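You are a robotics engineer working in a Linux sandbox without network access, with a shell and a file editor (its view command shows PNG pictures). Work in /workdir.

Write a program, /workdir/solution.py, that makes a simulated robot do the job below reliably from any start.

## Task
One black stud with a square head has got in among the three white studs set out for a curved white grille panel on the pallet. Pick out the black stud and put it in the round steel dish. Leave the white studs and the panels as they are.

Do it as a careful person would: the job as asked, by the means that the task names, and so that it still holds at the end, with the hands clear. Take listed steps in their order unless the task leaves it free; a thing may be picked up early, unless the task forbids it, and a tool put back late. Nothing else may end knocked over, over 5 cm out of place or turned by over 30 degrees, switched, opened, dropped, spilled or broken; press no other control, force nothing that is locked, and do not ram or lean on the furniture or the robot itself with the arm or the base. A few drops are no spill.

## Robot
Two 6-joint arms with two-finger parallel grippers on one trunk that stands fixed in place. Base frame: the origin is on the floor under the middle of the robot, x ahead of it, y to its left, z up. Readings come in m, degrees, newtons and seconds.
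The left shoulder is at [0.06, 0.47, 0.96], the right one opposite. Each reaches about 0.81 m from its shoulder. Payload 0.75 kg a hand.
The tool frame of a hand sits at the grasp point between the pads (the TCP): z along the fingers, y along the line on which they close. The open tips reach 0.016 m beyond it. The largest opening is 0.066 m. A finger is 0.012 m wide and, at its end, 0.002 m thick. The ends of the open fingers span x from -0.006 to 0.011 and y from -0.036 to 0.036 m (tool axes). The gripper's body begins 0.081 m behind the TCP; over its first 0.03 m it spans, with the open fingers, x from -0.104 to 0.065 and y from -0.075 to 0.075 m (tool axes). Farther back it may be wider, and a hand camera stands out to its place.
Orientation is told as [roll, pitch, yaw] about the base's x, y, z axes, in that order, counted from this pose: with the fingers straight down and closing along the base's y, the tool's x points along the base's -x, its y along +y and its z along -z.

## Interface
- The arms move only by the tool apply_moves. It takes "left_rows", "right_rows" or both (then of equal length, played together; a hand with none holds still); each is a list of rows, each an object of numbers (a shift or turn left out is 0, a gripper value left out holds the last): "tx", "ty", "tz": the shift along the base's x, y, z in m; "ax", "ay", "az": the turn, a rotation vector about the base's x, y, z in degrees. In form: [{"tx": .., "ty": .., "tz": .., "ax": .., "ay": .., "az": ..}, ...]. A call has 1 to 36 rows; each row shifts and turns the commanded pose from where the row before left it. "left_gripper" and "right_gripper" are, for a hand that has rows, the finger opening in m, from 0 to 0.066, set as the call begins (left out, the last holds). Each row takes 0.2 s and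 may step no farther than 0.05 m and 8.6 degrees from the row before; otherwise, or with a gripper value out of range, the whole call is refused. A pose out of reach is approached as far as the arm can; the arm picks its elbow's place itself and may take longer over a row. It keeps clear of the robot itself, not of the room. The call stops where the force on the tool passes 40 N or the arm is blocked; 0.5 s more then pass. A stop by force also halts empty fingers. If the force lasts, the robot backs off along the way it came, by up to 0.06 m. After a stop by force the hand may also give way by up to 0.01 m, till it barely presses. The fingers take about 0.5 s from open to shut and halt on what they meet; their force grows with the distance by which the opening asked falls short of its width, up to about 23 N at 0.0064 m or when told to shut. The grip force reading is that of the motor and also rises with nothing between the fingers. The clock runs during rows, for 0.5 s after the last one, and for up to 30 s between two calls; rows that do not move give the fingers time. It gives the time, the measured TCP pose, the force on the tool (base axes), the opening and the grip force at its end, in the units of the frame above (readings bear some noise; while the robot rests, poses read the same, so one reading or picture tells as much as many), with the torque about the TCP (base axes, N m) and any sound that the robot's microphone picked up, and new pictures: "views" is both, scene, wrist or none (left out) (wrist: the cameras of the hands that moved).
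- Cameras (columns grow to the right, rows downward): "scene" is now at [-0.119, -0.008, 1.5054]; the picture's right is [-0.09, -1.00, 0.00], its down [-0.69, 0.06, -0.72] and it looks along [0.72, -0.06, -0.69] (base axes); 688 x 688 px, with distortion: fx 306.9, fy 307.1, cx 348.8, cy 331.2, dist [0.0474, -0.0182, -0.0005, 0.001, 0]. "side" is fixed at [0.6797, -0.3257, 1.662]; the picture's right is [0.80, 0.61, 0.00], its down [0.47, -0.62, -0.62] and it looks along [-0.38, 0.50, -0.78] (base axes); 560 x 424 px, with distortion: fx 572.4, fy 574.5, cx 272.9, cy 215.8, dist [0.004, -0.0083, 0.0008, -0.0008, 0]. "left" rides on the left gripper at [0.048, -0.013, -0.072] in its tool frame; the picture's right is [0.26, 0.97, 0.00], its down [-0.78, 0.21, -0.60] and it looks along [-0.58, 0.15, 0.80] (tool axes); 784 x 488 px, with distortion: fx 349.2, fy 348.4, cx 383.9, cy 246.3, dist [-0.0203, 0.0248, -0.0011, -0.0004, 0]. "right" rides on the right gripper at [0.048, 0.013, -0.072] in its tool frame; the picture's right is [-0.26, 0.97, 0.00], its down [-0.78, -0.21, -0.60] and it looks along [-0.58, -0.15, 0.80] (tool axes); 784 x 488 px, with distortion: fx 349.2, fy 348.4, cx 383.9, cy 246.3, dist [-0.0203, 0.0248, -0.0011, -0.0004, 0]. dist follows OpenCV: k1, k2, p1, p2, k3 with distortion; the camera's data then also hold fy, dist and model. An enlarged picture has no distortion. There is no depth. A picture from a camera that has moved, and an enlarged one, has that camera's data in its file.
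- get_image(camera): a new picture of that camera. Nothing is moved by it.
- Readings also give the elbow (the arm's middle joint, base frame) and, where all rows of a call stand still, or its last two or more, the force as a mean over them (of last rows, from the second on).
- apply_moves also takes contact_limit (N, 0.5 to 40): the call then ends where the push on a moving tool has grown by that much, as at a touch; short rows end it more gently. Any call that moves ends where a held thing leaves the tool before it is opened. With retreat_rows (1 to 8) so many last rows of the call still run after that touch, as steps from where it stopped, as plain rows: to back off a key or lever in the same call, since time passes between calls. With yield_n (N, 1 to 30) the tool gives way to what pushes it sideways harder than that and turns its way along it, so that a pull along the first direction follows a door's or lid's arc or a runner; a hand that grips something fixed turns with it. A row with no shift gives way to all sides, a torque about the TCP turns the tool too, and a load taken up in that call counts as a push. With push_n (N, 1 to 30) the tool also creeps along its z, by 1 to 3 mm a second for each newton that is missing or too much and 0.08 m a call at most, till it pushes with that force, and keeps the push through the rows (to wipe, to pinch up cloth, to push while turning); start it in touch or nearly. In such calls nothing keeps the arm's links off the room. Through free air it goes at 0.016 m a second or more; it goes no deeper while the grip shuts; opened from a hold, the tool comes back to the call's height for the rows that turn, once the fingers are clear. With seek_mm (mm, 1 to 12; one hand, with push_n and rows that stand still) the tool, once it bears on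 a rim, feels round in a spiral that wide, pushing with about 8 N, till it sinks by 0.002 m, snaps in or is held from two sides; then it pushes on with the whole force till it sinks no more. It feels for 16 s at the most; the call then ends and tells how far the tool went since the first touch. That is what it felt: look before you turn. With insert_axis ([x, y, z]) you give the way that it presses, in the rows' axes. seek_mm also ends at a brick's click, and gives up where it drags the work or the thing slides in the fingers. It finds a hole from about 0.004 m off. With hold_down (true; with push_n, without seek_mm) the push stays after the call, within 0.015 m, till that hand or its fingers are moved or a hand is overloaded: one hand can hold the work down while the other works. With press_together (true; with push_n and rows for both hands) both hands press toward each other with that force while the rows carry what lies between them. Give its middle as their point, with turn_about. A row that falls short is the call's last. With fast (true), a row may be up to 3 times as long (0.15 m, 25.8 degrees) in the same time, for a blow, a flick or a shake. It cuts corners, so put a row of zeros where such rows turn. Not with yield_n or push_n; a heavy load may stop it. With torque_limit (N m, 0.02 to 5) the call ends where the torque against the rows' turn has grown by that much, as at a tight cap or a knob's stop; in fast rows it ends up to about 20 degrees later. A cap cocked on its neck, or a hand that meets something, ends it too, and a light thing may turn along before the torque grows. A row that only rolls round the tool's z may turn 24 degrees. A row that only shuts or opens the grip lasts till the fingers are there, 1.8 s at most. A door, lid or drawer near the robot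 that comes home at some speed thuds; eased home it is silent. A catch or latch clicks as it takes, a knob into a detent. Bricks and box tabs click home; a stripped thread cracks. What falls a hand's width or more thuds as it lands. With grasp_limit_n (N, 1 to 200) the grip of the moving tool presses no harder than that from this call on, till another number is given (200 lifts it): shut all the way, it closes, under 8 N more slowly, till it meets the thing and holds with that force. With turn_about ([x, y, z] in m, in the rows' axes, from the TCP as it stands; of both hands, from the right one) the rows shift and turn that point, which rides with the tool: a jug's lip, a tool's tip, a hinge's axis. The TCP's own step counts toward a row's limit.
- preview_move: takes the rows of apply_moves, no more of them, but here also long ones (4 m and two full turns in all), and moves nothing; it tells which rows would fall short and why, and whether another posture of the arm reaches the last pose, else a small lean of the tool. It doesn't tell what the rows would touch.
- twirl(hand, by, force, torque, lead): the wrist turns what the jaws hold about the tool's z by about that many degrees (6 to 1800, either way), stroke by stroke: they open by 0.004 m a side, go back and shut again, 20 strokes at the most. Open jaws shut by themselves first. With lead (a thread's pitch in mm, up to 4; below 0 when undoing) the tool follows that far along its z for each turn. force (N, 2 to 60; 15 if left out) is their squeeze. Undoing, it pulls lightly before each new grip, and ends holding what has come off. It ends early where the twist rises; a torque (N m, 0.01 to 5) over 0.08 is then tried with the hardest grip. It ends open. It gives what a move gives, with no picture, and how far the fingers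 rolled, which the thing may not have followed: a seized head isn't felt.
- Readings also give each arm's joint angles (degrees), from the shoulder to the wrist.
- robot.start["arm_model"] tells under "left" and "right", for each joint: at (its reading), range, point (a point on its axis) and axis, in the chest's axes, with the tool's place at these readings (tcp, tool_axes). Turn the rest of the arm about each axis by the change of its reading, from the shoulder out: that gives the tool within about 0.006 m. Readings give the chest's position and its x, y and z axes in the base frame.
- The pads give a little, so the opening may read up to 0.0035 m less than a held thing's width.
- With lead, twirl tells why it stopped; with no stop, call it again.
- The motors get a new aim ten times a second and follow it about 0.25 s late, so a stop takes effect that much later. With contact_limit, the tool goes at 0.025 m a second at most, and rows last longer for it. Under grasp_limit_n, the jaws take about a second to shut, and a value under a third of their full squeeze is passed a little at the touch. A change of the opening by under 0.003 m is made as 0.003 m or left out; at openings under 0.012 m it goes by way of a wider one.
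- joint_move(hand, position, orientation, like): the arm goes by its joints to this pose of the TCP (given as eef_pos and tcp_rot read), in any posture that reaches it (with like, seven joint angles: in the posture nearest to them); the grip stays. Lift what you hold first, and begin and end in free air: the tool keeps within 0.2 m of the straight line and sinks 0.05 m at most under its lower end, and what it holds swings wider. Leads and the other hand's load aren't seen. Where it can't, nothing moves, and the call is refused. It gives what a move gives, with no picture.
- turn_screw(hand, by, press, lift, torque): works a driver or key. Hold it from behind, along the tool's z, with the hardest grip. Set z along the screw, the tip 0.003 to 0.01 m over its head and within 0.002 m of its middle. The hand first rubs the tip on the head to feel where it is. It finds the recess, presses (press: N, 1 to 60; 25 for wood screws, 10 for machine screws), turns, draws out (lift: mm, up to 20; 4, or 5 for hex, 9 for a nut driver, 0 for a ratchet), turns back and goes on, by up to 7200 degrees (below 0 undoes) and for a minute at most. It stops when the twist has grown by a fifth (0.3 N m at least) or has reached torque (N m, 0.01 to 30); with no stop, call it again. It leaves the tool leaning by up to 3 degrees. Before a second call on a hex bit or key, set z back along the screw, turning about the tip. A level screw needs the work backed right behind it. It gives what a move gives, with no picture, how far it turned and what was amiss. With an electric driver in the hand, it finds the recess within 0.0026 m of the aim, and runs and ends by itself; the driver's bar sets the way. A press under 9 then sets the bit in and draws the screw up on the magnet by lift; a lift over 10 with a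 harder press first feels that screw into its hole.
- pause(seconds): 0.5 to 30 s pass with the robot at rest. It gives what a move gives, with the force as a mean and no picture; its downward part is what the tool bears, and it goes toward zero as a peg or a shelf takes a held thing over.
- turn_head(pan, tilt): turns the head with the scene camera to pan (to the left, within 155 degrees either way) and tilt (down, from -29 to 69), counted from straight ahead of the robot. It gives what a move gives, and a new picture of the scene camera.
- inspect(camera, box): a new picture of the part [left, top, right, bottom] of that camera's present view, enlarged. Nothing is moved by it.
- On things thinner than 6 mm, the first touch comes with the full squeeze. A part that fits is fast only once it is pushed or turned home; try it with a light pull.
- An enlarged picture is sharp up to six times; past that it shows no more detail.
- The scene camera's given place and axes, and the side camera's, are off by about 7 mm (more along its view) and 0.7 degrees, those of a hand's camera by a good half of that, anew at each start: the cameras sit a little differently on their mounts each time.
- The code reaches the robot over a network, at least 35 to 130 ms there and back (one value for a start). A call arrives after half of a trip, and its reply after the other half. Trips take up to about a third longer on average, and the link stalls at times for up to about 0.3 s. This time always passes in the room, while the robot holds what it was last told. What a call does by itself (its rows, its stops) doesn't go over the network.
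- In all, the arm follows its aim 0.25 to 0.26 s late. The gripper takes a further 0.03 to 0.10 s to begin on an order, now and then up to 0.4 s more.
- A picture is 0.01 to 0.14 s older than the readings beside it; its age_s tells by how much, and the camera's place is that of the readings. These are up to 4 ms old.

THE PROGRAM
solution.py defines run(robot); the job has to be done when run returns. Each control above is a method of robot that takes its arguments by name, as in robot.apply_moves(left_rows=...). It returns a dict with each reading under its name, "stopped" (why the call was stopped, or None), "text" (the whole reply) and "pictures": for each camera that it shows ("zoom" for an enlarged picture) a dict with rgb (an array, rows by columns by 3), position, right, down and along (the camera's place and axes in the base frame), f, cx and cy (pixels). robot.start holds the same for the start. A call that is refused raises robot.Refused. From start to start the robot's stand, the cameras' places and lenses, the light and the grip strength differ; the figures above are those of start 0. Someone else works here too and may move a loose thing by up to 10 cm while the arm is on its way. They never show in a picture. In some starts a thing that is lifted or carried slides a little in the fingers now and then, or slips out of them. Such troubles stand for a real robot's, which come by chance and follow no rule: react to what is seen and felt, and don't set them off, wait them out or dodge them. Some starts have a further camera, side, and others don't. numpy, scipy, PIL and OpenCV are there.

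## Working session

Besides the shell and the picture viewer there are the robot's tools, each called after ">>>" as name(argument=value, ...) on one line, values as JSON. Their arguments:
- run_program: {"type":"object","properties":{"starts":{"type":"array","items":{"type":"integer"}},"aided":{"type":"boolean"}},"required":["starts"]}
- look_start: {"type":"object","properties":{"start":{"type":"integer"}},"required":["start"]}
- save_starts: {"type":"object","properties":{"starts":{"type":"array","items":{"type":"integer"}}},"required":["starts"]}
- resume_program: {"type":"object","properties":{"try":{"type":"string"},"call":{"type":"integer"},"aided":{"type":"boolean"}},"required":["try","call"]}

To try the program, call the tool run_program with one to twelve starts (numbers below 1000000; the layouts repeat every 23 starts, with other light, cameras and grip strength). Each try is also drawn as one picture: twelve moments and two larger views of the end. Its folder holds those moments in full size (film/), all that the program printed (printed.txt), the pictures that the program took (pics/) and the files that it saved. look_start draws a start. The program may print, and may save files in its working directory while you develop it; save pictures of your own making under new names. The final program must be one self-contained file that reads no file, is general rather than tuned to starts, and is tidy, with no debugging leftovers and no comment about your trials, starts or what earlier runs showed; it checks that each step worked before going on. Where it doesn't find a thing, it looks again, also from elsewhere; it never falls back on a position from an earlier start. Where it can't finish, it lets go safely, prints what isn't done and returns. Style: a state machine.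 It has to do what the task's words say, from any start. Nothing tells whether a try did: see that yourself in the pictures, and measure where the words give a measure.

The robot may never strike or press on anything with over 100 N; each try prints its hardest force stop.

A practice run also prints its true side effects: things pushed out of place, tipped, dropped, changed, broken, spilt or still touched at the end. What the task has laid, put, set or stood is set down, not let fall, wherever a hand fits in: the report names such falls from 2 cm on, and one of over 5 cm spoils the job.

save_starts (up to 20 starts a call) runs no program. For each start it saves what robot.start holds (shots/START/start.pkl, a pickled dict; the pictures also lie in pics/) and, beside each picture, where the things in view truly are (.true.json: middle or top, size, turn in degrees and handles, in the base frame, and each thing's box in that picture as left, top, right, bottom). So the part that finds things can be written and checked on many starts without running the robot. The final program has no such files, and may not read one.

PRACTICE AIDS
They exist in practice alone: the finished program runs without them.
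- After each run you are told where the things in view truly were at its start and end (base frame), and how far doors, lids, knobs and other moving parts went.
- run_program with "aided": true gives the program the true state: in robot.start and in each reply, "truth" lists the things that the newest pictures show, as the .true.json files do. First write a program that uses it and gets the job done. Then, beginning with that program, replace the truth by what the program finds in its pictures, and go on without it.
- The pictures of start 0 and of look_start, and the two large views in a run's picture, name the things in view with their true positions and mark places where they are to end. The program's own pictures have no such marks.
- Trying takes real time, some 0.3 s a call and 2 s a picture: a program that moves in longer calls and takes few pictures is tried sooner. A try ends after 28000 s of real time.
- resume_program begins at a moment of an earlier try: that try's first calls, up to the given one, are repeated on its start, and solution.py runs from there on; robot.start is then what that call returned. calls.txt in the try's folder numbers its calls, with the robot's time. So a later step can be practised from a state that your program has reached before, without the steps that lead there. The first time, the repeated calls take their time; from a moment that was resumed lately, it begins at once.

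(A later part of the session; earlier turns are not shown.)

```bash
cd /workdir && cut -c1-210 runs/014_start0/verbose.txt; grep -E "in dish|SETB|truth|hand dish" runs/014_start[37]/verbose.txt | cut -c1-220
```

```text
STATE clear_view
    1 joint l t 1.5 [0.1859, 0.2492, 1.3601] [60.5, -12.2, 0.0, 41.9, -0.2, 116.7, 60.5] F 23 gap 0.066 
      truth [('grille', [0.613, -0.003, 0.974], 0, -90.0), ('steel ', [0.43, 0.03, 0.941], 0, -90.0)]
    2 joint l t 3.3 [0.3683, 0.4142, 1.377] [10.2, -10.7, 0.0, 44.4, 0.2, 100.1, 0.4] F 10 gap 0.066 
    3 joint r t 4.8 [0.1698, -0.2732, 1.3917] [61.1, -12.4, 0.0, 33.0, -0.3, 120.3, 60.9] F 9 gap 0.066 
    4 joint r t 6.6 [0.3702, -0.413, 1.3752] [10.4, -10.5, 0.0, 44.6, 0.1, 100.1, 0.4] F 14 gap 0.066 
STATE survey
  dish 0.5628847599900997 [0.4155 0.0291 0.9877]
  in dish [(np.float64(0.2), 'in a hole'), (np.float64(0.18), 'in a hole')]
  studs [Stud(score=np.float64(0.5029883976304752), head=array([ 0.5925, -0.0011,  1.0067]), rest=Rest(name='standing', height=0.019, tilt=0, period=90, solids=(array([[ 0.0062,  0.    , -0.019 ],
       [ 0.0057,  0.0024, -0.019 ],
       [ 0.0044,  0.0044, -0.019 ],
       [ 0.0024,  0.0057, -0.019 ],
       [ 0.    ,  0.0062, -0.019 ],
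       [-0.0024,  0.0057, -0.019 ],
       [-0.0044,  0.0044, -0.019 ],
       [-0.0057,  0.0024, -0.019 ],
       [-0.0062,  0.    , -0.019 ],
       [-0.0057, -0.0024, -0.019 ],
       [-0.0044, -0.0044, -0.019 ],
       [-0.0024, -0.0057, -0.019 ],
       [-0.    , -0.0062, -0.019 ],
       [ 0.0024, -0.0057, -0.019 ],
       [ 0.0044, -0.0044, -0.019 ],
       [ 0.0057, -0.0024, -0.019 ],
       [ 0.0062,  0.    , -0.007 ],
       [ 0.0057,  0.0024, -0.007 ],
       [ 0.0044,  0.0044, -0.007 ],
       [ 0.0024,  0.0057, -0.007 ],
       [ 0.    ,  0.0062, -0.007 ],
       [-0.0024,  0.0057, -0.007 ],
       [-0.0044,  0.0044, -0.007 ],
       [-0.0057,  0.0024, -0.007 ],
       [-0.0062,  0.    , -0.007 ],
       [-0.0057, -0.0024, -0.007 ],
       [-0.0044, -0.0044, -0.007 ],
       [-0.0024, -0.0057, -0.007 ],
       [-0.    , -0.0062, -0.007 ],
       [ 0.0024, -0.0057, -0.007 ],
       [ 0.0044, -0.0044, -0.007 ],
       [ 0.0057, -0.0024, -0.007 ]]), array([[-0.0093, -0.0086, -0.007 ],
       [-0.0086, -0.0093, -0.007 ],
       [-0.0093,  0.0086, -0.007 ],
       [-0.0086,  0.0093, -0.007 ],
       [ 0.0093, -0.0086, -0.007 ],
       [ 0.0086, -0.0093, -0.007 ],
       [ 0.0093,  0.0086, -0.007 ],
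       [ 0.0086,  0.0093, -0.007 ],
       [-0.0093, -0.0086,  0.0015],
       [-0.0086, -0.0093,  0.0015],
       [-0.0093,  0.0086,  0.0015],
       [-0.0086,  0.0093,  0.0015],
       [ 0.0093, -0.0086,  0.0015],
       [ 0.0086, -0.0093,  0.0015],
       [ 0.0093,  0.0086,  0.0015],
       [ 0.0086,  0.0093,  0.0015]]), array([[-0.0084, -0.0077,  0.0015],
       [-0.0077, -0.0084,  0.0015],
       [-0.0084,  0.0077,  0.0015],
       [-0.0077,  0.0084,  0.0015],
       [ 0.0084, -0.0077,  0.0015],
       [ 0.0077, -0.0084,  0.0015],
       [ 0.0084,  0.0077,  0.0015],
       [ 0.0077,  0.0084,  0.0015],
       [-0.0084, -0.0077,  0.008 ],
       [-0.0077, -0.0084,  0.008 ],
       [-0.0084,  0.0077,  0.008 ],
       [-0.0077,  0.0084,  0.008 ],
       [ 0.0084, -0.0077,  0.008 ],
       [ 0.0077, -0.0084,  0.008 ],
       [ 0.0084,  0.0077,  0.008 ],
       [ 0.0077,  0.0084,  0.008 ],
       [-0.0069, -0.0062,  0.01  ],
       [-0.0062, -0.0069,  0.01  ],
       [-0.0069,  0.0062,  0.01  ],
       [-0.0062,  0.0069,  0.01  ],
       [ 0.0069, -0.0062,  0.01  ],
       [ 0.0062, -0.0069,  0.01  ],
       [ 0.0069,  0.0062,  0.01  ],
       [ 0.0062,  0.0069,  0.01  ]]))), yaw=np.float64(0.0))]
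STATE reach
  plan right 0.37533727249945315 21.349158400778464 0.037585321568129555
    9 apply r t 15.7 [0.3716, -0.4138, 1.3736] [10.2, -10.5, 0.0, 44.9, 0.0, 99.9, 0.4] F 19 gap 0.0381 
    10 joint r t 16.8 [0.3051, -0.4256, 1.4727] [10.7, -13.4, 0.0, 28.5, -0.6, 99.2, 0.4] F 3 gap 0.0381 
    11 joint r t 18.7 [0.5327, -0.0251, 1.084] [48.4, 43.7, 0.0, 26.6, -17.8, 73.9, 26.5] F 20 gap 0.0381 
STATE sight
  look 1 [ 2.648   0.1699 -4.7936] 40 [-0.3243  0.4761  0.    ] 0.9671524545380857
  sight [Stud(score=np.float64(0.4110711604892912), head=array([0.6062, 0.0026, 0.9862]), rest=Rest(name='standing', height=0.019, tilt=0, period=90, solids=(array([[ 0.0062,  0.    , -0.019 ],
       [ 0.0057,  0.0024, -0.019 ],
       [ 0.0044,  0.0044, -0.019 ],
       [ 0.0024,  0.0057, -0.019 ],
       [ 0.    ,  0.0062, -0.019 ],
       [-0.0024,  0.0057, -0.019 ],
       [-0.0044,  0.0044, -0.019 ],
       [-0.0057,  0.0024, -0.019 ],
       [-0.0062,  0.    , -0.019 ],
       [-0.0057, -0.0024, -0.019 ],
       [-0.0044, -0.0044, -0.019 ],
       [-0.0024, -0.0057, -0.019 ],
       [-0.    , -0.0062, -0.019 ],
       [ 0.0024, -0.0057, -0.019 ],
       [ 0.0044, -0.0044, -0.019 ],
       [ 0.0057, -0.0024, -0.019 ],
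       [ 0.0062,  0.    , -0.007 ],
       [ 0.0057,  0.0024, -0.007 ],
       [ 0.0044,  0.0044, -0.007 ],
       [ 0.0024,  0.0057, -0.007 ],
       [ 0.    ,  0.0062, -0.007 ],
       [-0.0024,  0.0057, -0.007 ],
       [-0.0044,  0.0044, -0.007 ],
       [-0.0057,  0.0024, -0.007 ],
       [-0.0062,  0.    , -0.007 ],
       [-0.0057, -0.0024, -0.007 ],
       [-0.0044, -0.0044, -0.007 ],
       [-0.0024, -0.0057, -0.007 ],
       [-0.    , -0.0062, -0.007 ],
       [ 0.0024, -0.0057, -0.007 ],
       [ 0.0044, -0.0044, -0.007 ],
       [ 0.0057, -0.0024, -0.007 ]]), array([[-0.0093, -0.0086, -0.007 ],
       [-0.0086, -0.0093, -0.007 ],
       [-0.0093,  0.0086, -0.007 ],
       [-0.0086,  0.0093, -0.007 ],
       [ 0.0093, -0.0086, -0.007 ],
       [ 0.0086, -0.0093, -0.007 ],
       [ 0.0093,  0.0086, -0.007 ],
       [ 0.0086,  0.0093, -0.007 ],
       [-0.0093, -0.0086,  0.0015],
       [-0.0086, -0.0093,  0.0015],
       [-0.0093,  0.0086,  0.0015],
       [-0.0086,  0.0093,  0.0015],
       [ 0.0093, -0.0086,  0.0015],
       [ 0.0086, -0.0093,  0.0015],
       [ 0.0093,  0.0086,  0.0015],
       [ 0.0086,  0.0093,  0.0015]]), array([[-0.0084, -0.0077,  0.0015],
       [-0.0077, -0.0084,  0.0015],
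       [-0.0084,  0.0077,  0.0015],
       [-0.0077,  0.0084,  0.0015],
       [ 0.0084, -0.0077,  0.0015],
       [ 0.0077, -0.0084,  0.0015],
       [ 0.0084,  0.0077,  0.0015],
       [ 0.0077,  0.0084,  0.0015],
       [-0.0084, -0.0077,  0.008 ],
       [-0.0077, -0.0084,  0.008 ],
       [-0.0084,  0.0077,  0.008 ],
       [-0.0077,  0.0084,  0.008 ],
       [ 0.0084, -0.0077,  0.008 ],
       [ 0.0077, -0.0084,  0.008 ],
       [ 0.0084,  0.0077,  0.008 ],
       [ 0.0077,  0.0084,  0.008 ],
       [-0.0069, -0.0062,  0.01  ],
       [-0.0062, -0.0069,  0.01  ],
       [-0.0069,  0.0062,  0.01  ],
       [-0.0062,  0.0069,  0.01  ],
       [ 0.0069, -0.0062,  0.01  ],
       [ 0.0062, -0.0069,  0.01  ],
       [ 0.0069,  0.0062,  0.01  ],
       [ 0.0062,  0.0069,  0.01  ]]))), yaw=np.float64(5.0))]
  plan right 0.45186594590543794 20.85159548080739 0.03659080880450176
STATE approach
    14 joint r t 21.0 [0.5687, -0.0088, 1.0328] [47.3, 49.5, 0.0, 27.7, -20.0, 63.4, 28.8] F 29 gap 0.0381 
  look 2 [ 2.2208  0.162  -5.0308] 17 [-0.233   1.1385  0.    ] 0.9649640925619789
  follow Stud(score=np.float64(0.3999785155855743), head=array([0.6073, 0.001 , 0.984 ]), rest=Rest(name='standing', height=0.019, tilt=0, period=90, solids=(array([[ 0.0062,  0.    , -0.019 ],
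       [ 0.0057,  0.0024, -0.019 ],
       [ 0.0044,  0.0044, -0.019 ],
       [ 0.0024,  0.0057, -0.019 ],
       [ 0.    ,  0.0062, -0.019 ],
       [-0.0024,  0.0057, -0.019 ],
       [-0.0044,  0.0044, -0.019 ],
       [-0.0057,  0.0024, -0.019 ],
       [-0.0062,  0.    , -0.019 ],
       [-0.0057, -0.0024, -0.019 ],
       [-0.0044, -0.0044, -0.019 ],
       [-0.0024, -0.0057, -0.019 ],
       [-0.    , -0.0062, -0.019 ],
       [ 0.0024, -0.0057, -0.019 ],
       [ 0.0044, -0.0044, -0.019 ],
       [ 0.0057, -0.0024, -0.019 ],
       [ 0.0062,  0.    , -0.007 ],
       [ 0.0057,  0.0024, -0.007 ],
       [ 0.0044,  0.0044, -0.007 ],
       [ 0.0024,  0.0057, -0.007 ],
       [ 0.    ,  0.0062, -0.007 ],
       [-0.0024,  0.0057, -0.007 ],
       [-0.0044,  0.0044, -0.007 ],
       [-0.0057,  0.0024, -0.007 ],
       [-0.0062,  0.    , -0.007 ],
       [-0.0057, -0.0024, -0.007 ],
       [-0.0044, -0.0044, -0.007 ],
       [-0.0024, -0.0057, -0.007 ],
       [-0.    , -0.0062, -0.007 ],
       [ 0.0024, -0.0057, -0.007 ],
       [ 0.0044, -0.0044, -0.007 ],
       [ 0.0057, -0.0024, -0.007 ]]), array([[-0.0093, -0.0086, -0.007 ],
       [-0.0086, -0.0093, -0.007 ],
       [-0.0093,  0.0086, -0.007 ],
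       [-0.0086,  0.0093, -0.007 ],
       [ 0.0093, -0.0086, -0.007 ],
       [ 0.0086, -0.0093, -0.007 ],
       [ 0.0093,  0.0086, -0.007 ],
       [ 0.0086,  0.0093, -0.007 ],
       [-0.0093, -0.0086,  0.0015],
       [-0.0086, -0.0093,  0.0015],
       [-0.0093,  0.0086,  0.0015],
       [-0.0086,  0.0093,  0.0015],
       [ 0.0093, -0.0086,  0.0015],
       [ 0.0086, -0.0093,  0.0015],
       [ 0.0093,  0.0086,  0.0015],
       [ 0.0086,  0.0093,  0.0015]]), array([[-0.0084, -0.0077,  0.0015],
       [-0.0077, -0.0084,  0.0015],
       [-0.0084,  0.0077,  0.0015],
       [-0.0077,  0.0084,  0.0015],
       [ 0.0084, -0.0077,  0.0015],
       [ 0.0077, -0.0084,  0.0015],
       [ 0.0084,  0.0077,  0.0015],
       [ 0.0077,  0.0084,  0.0015],
       [-0.0084, -0.0077,  0.008 ],
       [-0.0077, -0.0084,  0.008 ],
       [-0.0084,  0.0077,  0.008 ],
       [-0.0077,  0.0084,  0.008 ],
       [ 0.0084, -0.0077,  0.008 ],
       [ 0.0077, -0.0084,  0.008 ],
       [ 0.0084,  0.0077,  0.008 ],
       [ 0.0077,  0.0084,  0.008 ],
       [-0.0069, -0.0062,  0.01  ],
       [-0.0062, -0.0069,  0.01  ],
       [-0.0069,  0.0062,  0.01  ],
       [-0.0062,  0.0069,  0.01  ],
       [ 0.0069, -0.0062,  0.01  ],
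       [ 0.0062, -0.0069,  0.01  ],
       [ 0.0069,  0.0062,  0.01  ],
       [ 0.0062,  0.0069,  0.01  ]]))), yaw=np.float64(5.0)) [ 1.1903 -4.9447 56.6985]
    17 joint r t 22.6 [0.5896, -0.0058, 1.0136] [46.3, 52.4, 0.0, 27.3, -21.6, 58.0, 29.9] F 4 gap 0.0381 
  look 3 [ 2.648   0.1541 -4.7936] 11 [-0.0851  1.1684  0.    ] 0.9640741053272948
  follow Stud(score=np.float64(0.3598018714375084), head=array([ 0.6087, -0.0003,  0.9831]), rest=Rest(name='standing', height=0.019, tilt=0, period=90, solids=(array([[ 0.0062,  0.    , -0.019 ],
       [ 0.0057,  0.0024, -0.019 ],
       [ 0.0044,  0.0044, -0.019 ],
       [ 0.0024,  0.0057, -0.019 ],
       [ 0.    ,  0.0062, -0.019 ],
       [-0.0024,  0.0057, -0.019 ],
       [-0.0044,  0.0044, -0.019 ],
       [-0.0057,  0.0024, -0.019 ],
       [-0.0062,  0.    , -0.019 ],
       [-0.0057, -0.0024, -0.019 ],
       [-0.0044, -0.0044, -0.019 ],
       [-0.0024, -0.0057, -0.019 ],
       [-0.    , -0.0062, -0.019 ],
       [ 0.0024, -0.0057, -0.019 ],
       [ 0.0044, -0.0044, -0.019 ],
       [ 0.0057, -0.0024, -0.019 ],
       [ 0.0062,  0.    , -0.007 ],
       [ 0.0057,  0.0024, -0.007 ],
       [ 0.0044,  0.0044, -0.007 ],
       [ 0.0024,  0.0057, -0.007 ],
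       [ 0.    ,  0.0062, -0.007 ],
       [-0.0024,  0.0057, -0.007 ],
       [-0.0044,  0.0044, -0.007 ],
       [-0.0057,  0.0024, -0.007 ],
       [-0.0062,  0.    , -0.007 ],
       [-0.0057, -0.0024, -0.007 ],
       [-0.0044, -0.0044, -0.007 ],
       [-0.0024, -0.0057, -0.007 ],
       [-0.    , -0.0062, -0.007 ],
       [ 0.0024, -0.0057, -0.007 ],
       [ 0.0044, -0.0044, -0.007 ],
       [ 0.0057, -0.0024, -0.007 ]]), array([[-0.0093, -0.0086, -0.007 ],
       [-0.0086, -0.0093, -0.007 ],
       [-0.0093,  0.0086, -0.007 ],
       [-0.0086,  0.0093, -0.007 ],
       [ 0.0093, -0.0086, -0.007 ],
       [ 0.0086, -0.0093, -0.007 ],
       [ 0.0093,  0.0086, -0.007 ],
       [ 0.0086,  0.0093, -0.007 ],
       [-0.0093, -0.0086,  0.0015],
       [-0.0086, -0.0093,  0.0015],
       [-0.0093,  0.0086,  0.0015],
       [-0.0086,  0.0093,  0.0015],
       [ 0.0093, -0.0086,  0.0015],
       [ 0.0086, -0.0093,  0.0015],
       [ 0.0093,  0.0086,  0.0015],
       [ 0.0086,  0.0093,  0.0015]]), array([[-0.0084, -0.0077,  0.0015],
       [-0.0077, -0.0084,  0.0015],
       [-0.0084,  0.0077,  0.0015],
       [-0.0077,  0.0084,  0.0015],
       [ 0.0084, -0.0077,  0.0015],
       [ 0.0077, -0.0084,  0.0015],
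       [ 0.0084,  0.0077,  0.0015],
       [ 0.0077,  0.0084,  0.0015],
       [-0.0084, -0.0077,  0.008 ],
       [-0.0077, -0.0084,  0.008 ],
       [-0.0084,  0.0077,  0.008 ],
       [-0.0077,  0.0084,  0.008 ],
       [ 0.0084, -0.0077,  0.008 ],
       [ 0.0077, -0.0084,  0.008 ],
       [ 0.0084,  0.0077,  0.008 ],
       [ 0.0077,  0.0084,  0.008 ],
       [-0.0069, -0.0062,  0.01  ],
       [-0.0062, -0.0069,  0.01  ],
       [-0.0069,  0.0062,  0.01  ],
       [-0.0062,  0.0069,  0.01  ],
       [ 0.0069, -0.0062,  0.01  ],
       [ 0.0062, -0.0069,  0.01  ],
       [ 0.0069,  0.0062,  0.01  ],
       [ 0.0062,  0.0069,  0.01  ]]))), yaw=np.float64(-1.0)) [ 5.1532 -1.9232 29.4657]
STATE align
    20 joint r t 24.2 [0.6061, -0.0007, 0.991] [45.8, 55.4, 0.0, 27.4, -24.1, 52.6, 31.7] F 8 gap 0.0381 
  look 4 [ 2.2208  0.0622 -4.7897] None [-0.0851  1.1684  0.    ] 0.9640741053272948
  follow Stud(score=np.float64(0.5765550917686296), head=array([ 0.6088, -0.001 ,  0.9827]), rest=Rest(name='standing', height=0.019, tilt=0, period=90, solids=(array([[ 0.0062,  0.    , -0.019 ],
       [ 0.0057,  0.0024, -0.019 ],
       [ 0.0044,  0.0044, -0.019 ],
       [ 0.0024,  0.0057, -0.019 ],
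       [ 0.    ,  0.0062, -0.019 ],
       [-0.0024,  0.0057, -0.019 ],
       [-0.0044,  0.0044, -0.019 ],
       [-0.0057,  0.0024, -0.019 ],
       [-0.0062,  0.    , -0.019 ],
       [-0.0057, -0.0024, -0.019 ],
       [-0.0044, -0.0044, -0.019 ],
       [-0.0024, -0.0057, -0.019 ],
       [-0.    , -0.0062, -0.019 ],
       [ 0.0024, -0.0057, -0.019 ],
       [ 0.0044, -0.0044, -0.019 ],
       [ 0.0057, -0.0024, -0.019 ],
       [ 0.0062,  0.    , -0.007 ],
       [ 0.0057,  0.0024, -0.007 ],
       [ 0.0044,  0.0044, -0.007 ],
       [ 0.0024,  0.0057, -0.007 ],
       [ 0.    ,  0.0062, -0.007 ],
       [-0.0024,  0.0057, -0.007 ],
       [-0.0044,  0.0044, -0.007 ],
       [-0.0057,  0.0024, -0.007 ],
       [-0.0062,  0.    , -0.007 ],
       [-0.0057, -0.0024, -0.007 ],
       [-0.0044, -0.0044, -0.007 ],
       [-0.0024, -0.0057, -0.007 ],
       [-0.    , -0.0062, -0.007 ],
       [ 0.0024, -0.0057, -0.007 ],
       [ 0.0044, -0.0044, -0.007 ],
       [ 0.0057, -0.0024, -0.007 ]]), array([[-0.0093, -0.0086, -0.007 ],
       [-0.0086, -0.0093, -0.007 ],
       [-0.0093,  0.0086, -0.007 ],
       [-0.0086,  0.0093, -0.007 ],
       [ 0.0093, -0.0086, -0.007 ],
       [ 0.0086, -0.0093, -0.007 ],
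       [ 0.0093,  0.0086, -0.007 ],
       [ 0.0086,  0.0093, -0.007 ],
       [-0.0093, -0.0086,  0.0015],
       [-0.0086, -0.0093,  0.0015],
       [-0.0093,  0.0086,  0.0015],
       [-0.0086,  0.0093,  0.0015],
       [ 0.0093, -0.0086,  0.0015],
       [ 0.0086, -0.0093,  0.0015],
       [ 0.0093,  0.0086,  0.0015],
       [ 0.0086,  0.0093,  0.0015]]), array([[-0.0084, -0.0077,  0.0015],
       [-0.0077, -0.0084,  0.0015],
       [-0.0084,  0.0077,  0.0015],
< truncated lines 355-607 >
...0057, -0.0024, -0.019 ],
       [-0.0044, -0.0044, -0.019 ],
       [-0.0024, -0.0057, -0.019 ],
       [-0.    , -0.0062, -0.019 ],
       [ 0.0024, -0.0057, -0.019 ],
       [ 0.0044, -0.0044, -0.019 ],
       [ 0.0057, -0.0024, -0.019 ],
       [ 0.0062,  0.    , -0.007 ],
       [ 0.0057,  0.0024, -0.007 ],
       [ 0.0044,  0.0044, -0.007 ],
       [ 0.0024,  0.0057, -0.007 ],
       [ 0.    ,  0.0062, -0.007 ],
       [-0.0024,  0.0057, -0.007 ],
       [-0.0044,  0.0044, -0.007 ],
       [-0.0057,  0.0024, -0.007 ],
       [-0.0062,  0.    , -0.007 ],
       [-0.0057, -0.0024, -0.007 ],
       [-0.0044, -0.0044, -0.007 ],
       [-0.0024, -0.0057, -0.007 ],
       [-0.    , -0.0062, -0.007 ],
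       [ 0.0024, -0.0057, -0.007 ],
       [ 0.0044, -0.0044, -0.007 ],
       [ 0.0057, -0.0024, -0.007 ]]), array([[-0.0093, -0.0086, -0.007 ],
       [-0.0086, -0.0093, -0.007 ],
       [-0.0093,  0.0086, -0.007 ],
       [-0.0086,  0.0093, -0.007 ],
       [ 0.0093, -0.0086, -0.007 ],
       [ 0.0086, -0.0093, -0.007 ],
       [ 0.0093,  0.0086, -0.007 ],
       [ 0.0086,  0.0093, -0.007 ],
       [-0.0093, -0.0086,  0.0015],
       [-0.0086, -0.0093,  0.0015],
       [-0.0093,  0.0086,  0.0015],
       [-0.0086,  0.0093,  0.0015],
       [ 0.0093, -0.0086,  0.0015],
       [ 0.0086, -0.0093,  0.0015],
       [ 0.0093,  0.0086,  0.0015],
       [ 0.0086,  0.0093,  0.0015]]), array([[-0.0084, -0.0077,  0.0015],
       [-0.0077, -0.0084,  0.0015],
       [-0.0084,  0.0077,  0.0015],
       [-0.0077,  0.0084,  0.0015],
       [ 0.0084, -0.0077,  0.0015],
       [ 0.0077, -0.0084,  0.0015],
       [ 0.0084,  0.0077,  0.0015],
       [ 0.0077,  0.0084,  0.0015],
       [-0.0084, -0.0077,  0.008 ],
       [-0.0077, -0.0084,  0.008 ],
       [-0.0084,  0.0077,  0.008 ],
       [-0.0077,  0.0084,  0.008 ],
       [ 0.0084, -0.0077,  0.008 ],
       [ 0.0077, -0.0084,  0.008 ],
       [ 0.0084,  0.0077,  0.008 ],
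       [ 0.0077,  0.0084,  0.008 ],
       [-0.0069, -0.0062,  0.01  ],
       [-0.0062, -0.0069,  0.01  ],
       [-0.0069,  0.0062,  0.01  ],
       [-0.0062,  0.0069,  0.01  ],
       [ 0.0069, -0.0062,  0.01  ],
       [ 0.0062, -0.0069,  0.01  ],
       [ 0.0069,  0.0062,  0.01  ],
       [ 0.0062,  0.0069,  0.01  ]]))), yaw=np.float64(43.0))]
  studs [Stud(score=np.float64(-0.2797199738083522), head=array([ 0.9159, -0.1041,  0.9957]), rest=Rest(name='standing', height=0.019, tilt=0, period=90, solids=(array([[ 0.0062,  0.    , -0.019 ],
       [ 0.0057,  0.0024, -0.019 ],
       [ 0.0044,  0.0044, -0.019 ],
       [ 0.0024,  0.0057, -0.019 ],
       [ 0.    ,  0.0062, -0.019 ],
       [-0.0024,  0.0057, -0.019 ],
       [-0.0044,  0.0044, -0.019 ],
       [-0.0057,  0.0024, -0.019 ],
       [-0.0062,  0.    , -0.019 ],
       [-0.0057, -0.0024, -0.019 ],
       [-0.0044, -0.0044, -0.019 ],
       [-0.0024, -0.0057, -0.019 ],
       [-0.    , -0.0062, -0.019 ],
       [ 0.0024, -0.0057, -0.019 ],
       [ 0.0044, -0.0044, -0.019 ],
       [ 0.0057, -0.0024, -0.019 ],
       [ 0.0062,  0.    , -0.007 ],
       [ 0.0057,  0.0024, -0.007 ],
       [ 0.0044,  0.0044, -0.007 ],
       [ 0.0024,  0.0057, -0.007 ],
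       [ 0.    ,  0.0062, -0.007 ],
       [-0.0024,  0.0057, -0.007 ],
       [-0.0044,  0.0044, -0.007 ],
       [-0.0057,  0.0024, -0.007 ],
       [-0.0062,  0.    , -0.007 ],
       [-0.0057, -0.0024, -0.007 ],
       [-0.0044, -0.0044, -0.007 ],
       [-0.0024, -0.0057, -0.007 ],
       [-0.    , -0.0062, -0.007 ],
       [ 0.0024, -0.0057, -0.007 ],
       [ 0.0044, -0.0044, -0.007 ],
       [ 0.0057, -0.0024, -0.007 ]]), array([[-0.0093, -0.0086, -0.007 ],
       [-0.0086, -0.0093, -0.007 ],
       [-0.0093,  0.0086, -0.007 ],
       [-0.0086,  0.0093, -0.007 ],
       [ 0.0093, -0.0086, -0.007 ],
       [ 0.0086, -0.0093, -0.007 ],
       [ 0.0093,  0.0086, -0.007 ],
       [ 0.0086,  0.0093, -0.007 ],
       [-0.0093, -0.0086,  0.0015],
       [-0.0086, -0.0093,  0.0015],
       [-0.0093,  0.0086,  0.0015],
       [-0.0086,  0.0093,  0.0015],
       [ 0.0093, -0.0086,  0.0015],
       [ 0.0086, -0.0093,  0.0015],
       [ 0.0093,  0.0086,  0.0015],
       [ 0.0086,  0.0093,  0.0015]]), array([[-0.0084, -0.0077,  0.0015],
       [-0.0077, -0.0084,  0.0015],
       [-0.0084,  0.0077,  0.0015],
       [-0.0077,  0.0084,  0.0015],
       [ 0.0084, -0.0077,  0.0015],
       [ 0.0077, -0.0084,  0.0015],
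       [ 0.0084,  0.0077,  0.0015],
       [ 0.0077,  0.0084,  0.0015],
       [-0.0084, -0.0077,  0.008 ],
       [-0.0077, -0.0084,  0.008 ],
       [-0.0084,  0.0077,  0.008 ],
       [-0.0077,  0.0084,  0.008 ],
       [ 0.0084, -0.0077,  0.008 ],
       [ 0.0077, -0.0084,  0.008 ],
       [ 0.0084,  0.0077,  0.008 ],
       [ 0.0077,  0.0084,  0.008 ],
       [-0.0069, -0.0062,  0.01  ],
       [-0.0062, -0.0069,  0.01  ],
       [-0.0069,  0.0062,  0.01  ],
       [-0.0062,  0.0069,  0.01  ],
       [ 0.0069, -0.0062,  0.01  ],
       [ 0.0062, -0.0069,  0.01  ],
       [ 0.0069,  0.0062,  0.01  ],
       [ 0.0062,  0.0069,  0.01  ]]))), yaw=np.float64(51.0))]
  studs [Stud(score=np.float64(-0.22416661528946577), head=array([0.5348, 0.4218, 0.9921]), rest=Rest(name='standing', height=0.019, tilt=0, period=90, solids=(array([[ 0.0062,  0.    , -0.019 ],
       [ 0.0057,  0.0024, -0.019 ],
       [ 0.0044,  0.0044, -0.019 ],
       [ 0.0024,  0.0057, -0.019 ],
       [ 0.    ,  0.0062, -0.019 ],
       [-0.0024,  0.0057, -0.019 ],
       [-0.0044,  0.0044, -0.019 ],
       [-0.0057,  0.0024, -0.019 ],
       [-0.0062,  0.    , -0.019 ],
       [-0.0057, -0.0024, -0.019 ],
       [-0.0044, -0.0044, -0.019 ],
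       [-0.0024, -0.0057, -0.019 ],
       [-0.    , -0.0062, -0.019 ],
       [ 0.0024, -0.0057, -0.019 ],
       [ 0.0044, -0.0044, -0.019 ],
       [ 0.0057, -0.0024, -0.019 ],
       [ 0.0062,  0.    , -0.007 ],
       [ 0.0057,  0.0024, -0.007 ],
       [ 0.0044,  0.0044, -0.007 ],
       [ 0.0024,  0.0057, -0.007 ],
       [ 0.    ,  0.0062, -0.007 ],
       [-0.0024,  0.0057, -0.007 ],
       [-0.0044,  0.0044, -0.007 ],
       [-0.0057,  0.0024, -0.007 ],
       [-0.0062,  0.    , -0.007 ],
       [-0.0057, -0.0024, -0.007 ],
       [-0.0044, -0.0044, -0.007 ],
       [-0.0024, -0.0057, -0.007 ],
       [-0.    , -0.0062, -0.007 ],
       [ 0.0024, -0.0057, -0.007 ],
       [ 0.0044, -0.0044, -0.007 ],
       [ 0.0057, -0.0024, -0.007 ]]), array([[-0.0093, -0.0086, -0.007 ],
       [-0.0086, -0.0093, -0.007 ],
       [-0.0093,  0.0086, -0.007 ],
       [-0.0086,  0.0093, -0.007 ],
       [ 0.0093, -0.0086, -0.007 ],
       [ 0.0086, -0.0093, -0.007 ],
       [ 0.0093,  0.0086, -0.007 ],
       [ 0.0086,  0.0093, -0.007 ],
       [-0.0093, -0.0086,  0.0015],
       [-0.0086, -0.0093,  0.0015],
       [-0.0093,  0.0086,  0.0015],
       [-0.0086,  0.0093,  0.0015],
       [ 0.0093, -0.0086,  0.0015],
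       [ 0.0086, -0.0093,  0.0015],
       [ 0.0093,  0.0086,  0.0015],
       [ 0.0086,  0.0093,  0.0015]]), array([[-0.0084, -0.0077,  0.0015],
       [-0.0077, -0.0084,  0.0015],
       [-0.0084,  0.0077,  0.0015],
       [-0.0077,  0.0084,  0.0015],
       [ 0.0084, -0.0077,  0.0015],
       [ 0.0077, -0.0084,  0.0015],
       [ 0.0084,  0.0077,  0.0015],
       [ 0.0077,  0.0084,  0.0015],
       [-0.0084, -0.0077,  0.008 ],
       [-0.0077, -0.0084,  0.008 ],
       [-0.0084,  0.0077,  0.008 ],
       [-0.0077,  0.0084,  0.008 ],
       [ 0.0084, -0.0077,  0.008 ],
       [ 0.0077, -0.0084,  0.008 ],
       [ 0.0084,  0.0077,  0.008 ],
       [ 0.0077,  0.0084,  0.008 ],
       [-0.0069, -0.0062,  0.01  ],
       [-0.0062, -0.0069,  0.01  ],
       [-0.0069,  0.0062,  0.01  ],
       [-0.0062,  0.0069,  0.01  ],
       [ 0.0069, -0.0062,  0.01  ],
       [ 0.0062, -0.0069,  0.01  ],
       [ 0.0069,  0.0062,  0.01  ],
       [ 0.0062,  0.0069,  0.01  ]]))), yaw=np.float64(-19.0))]
  studs [Stud(score=np.float64(-0.542438015167613), head=array([ 0.5537, -0.3362,  0.9996]), rest=Rest(name='standing', height=0.019, tilt=0, period=90, solids=(array([[ 0.0062,  0.    , -0.019 ],
       [ 0.0057,  0.0024, -0.019 ],
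       [ 0.0044,  0.0044, -0.019 ],
       [ 0.0024,  0.0057, -0.019 ],
       [ 0.    ,  0.0062, -0.019 ],
       [-0.0024,  0.0057, -0.019 ],
       [-0.0044,  0.0044, -0.019 ],
       [-0.0057,  0.0024, -0.019 ],
       [-0.0062,  0.    , -0.019 ],
       [-0.0057, -0.0024, -0.019 ],
       [-0.0044, -0.0044, -0.019 ],
       [-0.0024, -0.0057, -0.019 ],
       [-0.    , -0.0062, -0.019 ],
       [ 0.0024, -0.0057, -0.019 ],
       [ 0.0044, -0.0044, -0.019 ],
       [ 0.0057, -0.0024, -0.019 ],
       [ 0.0062,  0.    , -0.007 ],
       [ 0.0057,  0.0024, -0.007 ],
       [ 0.0044,  0.0044, -0.007 ],
       [ 0.0024,  0.0057, -0.007 ],
       [ 0.    ,  0.0062, -0.007 ],
       [-0.0024,  0.0057, -0.007 ],
       [-0.0044,  0.0044, -0.007 ],
       [-0.0057,  0.0024, -0.007 ],
       [-0.0062,  0.    , -0.007 ],
       [-0.0057, -0.0024, -0.007 ],
       [-0.0044, -0.0044, -0.007 ],
       [-0.0024, -0.0057, -0.007 ],
       [-0.    , -0.0062, -0.007 ],
       [ 0.0024, -0.0057, -0.007 ],
       [ 0.0044, -0.0044, -0.007 ],
       [ 0.0057, -0.0024, -0.007 ]]), array([[-0.0093, -0.0086, -0.007 ],
       [-0.0086, -0.0093, -0.007 ],
       [-0.0093,  0.0086, -0.007 ],
       [-0.0086,  0.0093, -0.007 ],
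       [ 0.0093, -0.0086, -0.007 ],
       [ 0.0086, -0.0093, -0.007 ],
       [ 0.0093,  0.0086, -0.007 ],
       [ 0.0086,  0.0093, -0.007 ],
       [-0.0093, -0.0086,  0.0015],
       [-0.0086, -0.0093,  0.0015],
       [-0.0093,  0.0086,  0.0015],
       [-0.0086,  0.0093,  0.0015],
       [ 0.0093, -0.0086,  0.0015],
       [ 0.0086, -0.0093,  0.0015],
       [ 0.0093,  0.0086,  0.0015],
       [ 0.0086,  0.0093,  0.0015]]), array([[-0.0084, -0.0077,  0.0015],
       [-0.0077, -0.0084,  0.0015],
       [-0.0084,  0.0077,  0.0015],
       [-0.0077,  0.0084,  0.0015],
       [ 0.0084, -0.0077,  0.0015],
       [ 0.0077, -0.0084,  0.0015],
       [ 0.0084,  0.0077,  0.0015],
       [ 0.0077,  0.0084,  0.0015],
       [-0.0084, -0.0077,  0.008 ],
       [-0.0077, -0.0084,  0.008 ],
       [-0.0084,  0.0077,  0.008 ],
       [-0.0077,  0.0084,  0.008 ],
       [ 0.0084, -0.0077,  0.008 ],
       [ 0.0077, -0.0084,  0.008 ],
       [ 0.0084,  0.0077,  0.008 ],
       [ 0.0077,  0.0084,  0.008 ],
       [-0.0069, -0.0062,  0.01  ],
       [-0.0062, -0.0069,  0.01  ],
       [-0.0069,  0.0062,  0.01  ],
       [-0.0062,  0.0069,  0.01  ],
       [ 0.0069, -0.0062,  0.01  ],
       [ 0.0062, -0.0069,  0.01  ],
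       [ 0.0069,  0.0062,  0.01  ],
       [ 0.0062,  0.0069,  0.01  ]]))), yaw=np.float64(75.5))]
runs/014_start3/verbose.txt:      truth [('grille', [0.613, -0.003, 0.974], 0, -90.0), ('steel ', [0.43, 0.03, 0.941], 0, -90.0)]
runs/014_start3/verbose.txt:  in dish [(np.float64(0.18), 'in a hole'), (np.float64(0.18), 'in a hole')]
runs/014_start3/verbose.txt:      truth [('grille', [0.614, -0.004, 0.974], 0, -91.0), ('steel ', [0.43, 0.03, 0.941], 0, -90.0)]
runs/014_start3/verbose.txt:      truth [('grille', [0.613, -0.002, 1.01], 3, -91.0), ('steel ', [0.43, 0.03, 0.941], 0, -90.0)]
runs/014_start3/verbose.txt:      truth [('grille', [0.553, 0.009, 1.014], 12, -98.0), ('steel ', [0.43, 0.03, 0.941], 0, -90.0)]
runs/014_start3/verbose.txt:      truth [('grille', [0.491, 0.02, 1.01], 25, -108.0), ('steel ', [0.43, 0.03, 0.941], 0, -90.0)]
runs/014_start3/verbose.txt:      truth [('grille', [0.429, 0.033, 1.008], 38, -117.0), ('steel ', [0.43, 0.03, 0.941], 0, -90.0)]
runs/014_start3/verbose.txt:  hand dish 0.3386053159532432 [0.4419 0.0285 0.9607] [0.4329 0.0325 0.9607]
runs/014_start3/verbose.txt:      truth [('grille', [0.426, 0.036, 1.03], 36, -117.0), ('steel ', [0.43, 0.03, 0.941], 0, -90.0)]
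runs/014_start3/verbose.txt:      truth [('grille', [0.426, 0.044, 0.962], 40, -140.0), ('steel ', [0.43, 0.03, 0.941], 0, -90.0)]
runs/014_start3/verbose.txt:      truth [('grille', [0.426, 0.045, 0.956], 40, -139.0), ('steel ', [0.43, 0.03, 0.941], 0, -90.0)]
runs/014_start3/verbose.txt:      truth [('grille', [0.426, 0.045, 0.952], 41, -139.0), ('steel ', [0.43, 0.03, 0.941], 0, -90.0)]
runs/014_start3/verbose.txt:      truth [('grille', [0.426, 0.045, 0.949], 41, -139.0), ('steel ', [0.43, 0.03, 0.941], 0, -90.0)]
runs/014_start3/verbose.txt:      truth [('grille', [0.426, 0.045, 0.949], 42, -139.0), ('steel ', [0.43, 0.03, 0.941], 0, -90.0)]
runs/014_start3/verbose.txt:      truth [('grille', [0.426, 0.044, 0.949], 45, -139.0), ('steel ', [0.43, 0.03, 0.941], 0, -90.0)]
runs/014_start3/verbose.txt:      truth [('grille', [0.431, 0.038, 0.943], 90, -138.0), ('steel ', [0.43, 0.03, 0.941], 0, -90.0)]
runs/014_start3/verbose.txt:  in dish [(np.float64(-0.33), 'standing'), (np.float64(-0.39), 'in a hole')]
runs/014_start3/verbose.txt:  in dish [(np.float64(0.19), 'in a hole'), (np.float64(0.18), 'in a hole')]
runs/014_start7/verbose.txt:      truth [('grille', [0.663, 0.047, 0.974], 0, -90.0), ('steel ', [0.48, 0.08, 0.941], 0, -90.0)]
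runs/014_start7/verbose.txt:  in dish [(np.float64(0.2), 'lying'), (np.float64(0.19), 'in a hole')]
runs/014_start7/verbose.txt:      truth [('grille', [0.663, 0.047, 0.975], 4, -97.0), ('steel ', [0.48, 0.08, 0.941], 0, -90.0)]
runs/014_start7/verbose.txt:      truth [('grille', [0.662, 0.047, 1.016], 3, -97.0), ('steel ', [0.48, 0.08, 0.941], 0, -90.0)]
runs/014_start7/verbose.txt:      truth [('grille', [0.603, 0.06, 1.015], 21, -110.0), ('steel ', [0.48, 0.08, 0.941], 0, -90.0)]
runs/014_start7/verbose.txt:      truth [('grille', [0.542, 0.074, 1.013], 38, -122.0), ('steel ', [0.48, 0.08, 0.941], 0, -90.0)]
runs/014_start7/verbose.txt:      truth [('grille', [0.484, 0.089, 1.011], 53, -134.0), ('steel ', [0.48, 0.08, 0.941], 0, -90.0)]
runs/014_start7/verbose.txt:      truth [('grille', [0.483, 0.089, 1.01], 53, -134.0), ('steel ', [0.48, 0.08, 0.941], 0, -90.0)]
runs/014_start7/verbose.txt:  hand dish 0.3039321190363272 [0.4861 0.0805 0.9645] [0.4831 0.0875 0.9645]
runs/014_start7/verbose.txt:      truth [('grille', [0.477, 0.094, 1.056], 49, -134.0), ('steel ', [0.48, 0.08, 0.941], 0, -90.0)]
runs/014_start7/verbose.txt:      truth [('grille', [0.48, 0.09, 0.955], 54, -135.0), ('steel ', [0.48, 0.08, 0.941], 0, -90.0)]
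runs/014_start7/verbose.txt:      truth [('grille', [0.479, 0.09, 0.949], 54, -135.0), ('steel ', [0.48, 0.08, 0.941], 0, -90.0)]
runs/014_start7/verbose.txt:      truth [('grille', [0.479, 0.09, 0.947], 55, -135.0), ('steel ', [0.48, 0.08, 0.941], 0, -90.0)]
runs/014_start7/verbose.txt:      truth [('grille', [0.48, 0.09, 0.947], 55, -135.0), ('steel ', [0.48, 0.08, 0.941], 0, -90.0)]
runs/014_start7/verbose.txt:      truth [('grille', [0.486, 0.085, 0.943], 90, -133.0), ('steel ', [0.48, 0.08, 0.941], 0, -90.0)]
runs/014_start7/verbose.txt:  in dish [(np.float64(0.31), 'standing'), (np.float64(0.29), 'lying')]
runs/014_start7/verbose.txt:  in dish [(np.float64(0.21), 'lying'), (np.float64(0.2), 'in a hole')]
```

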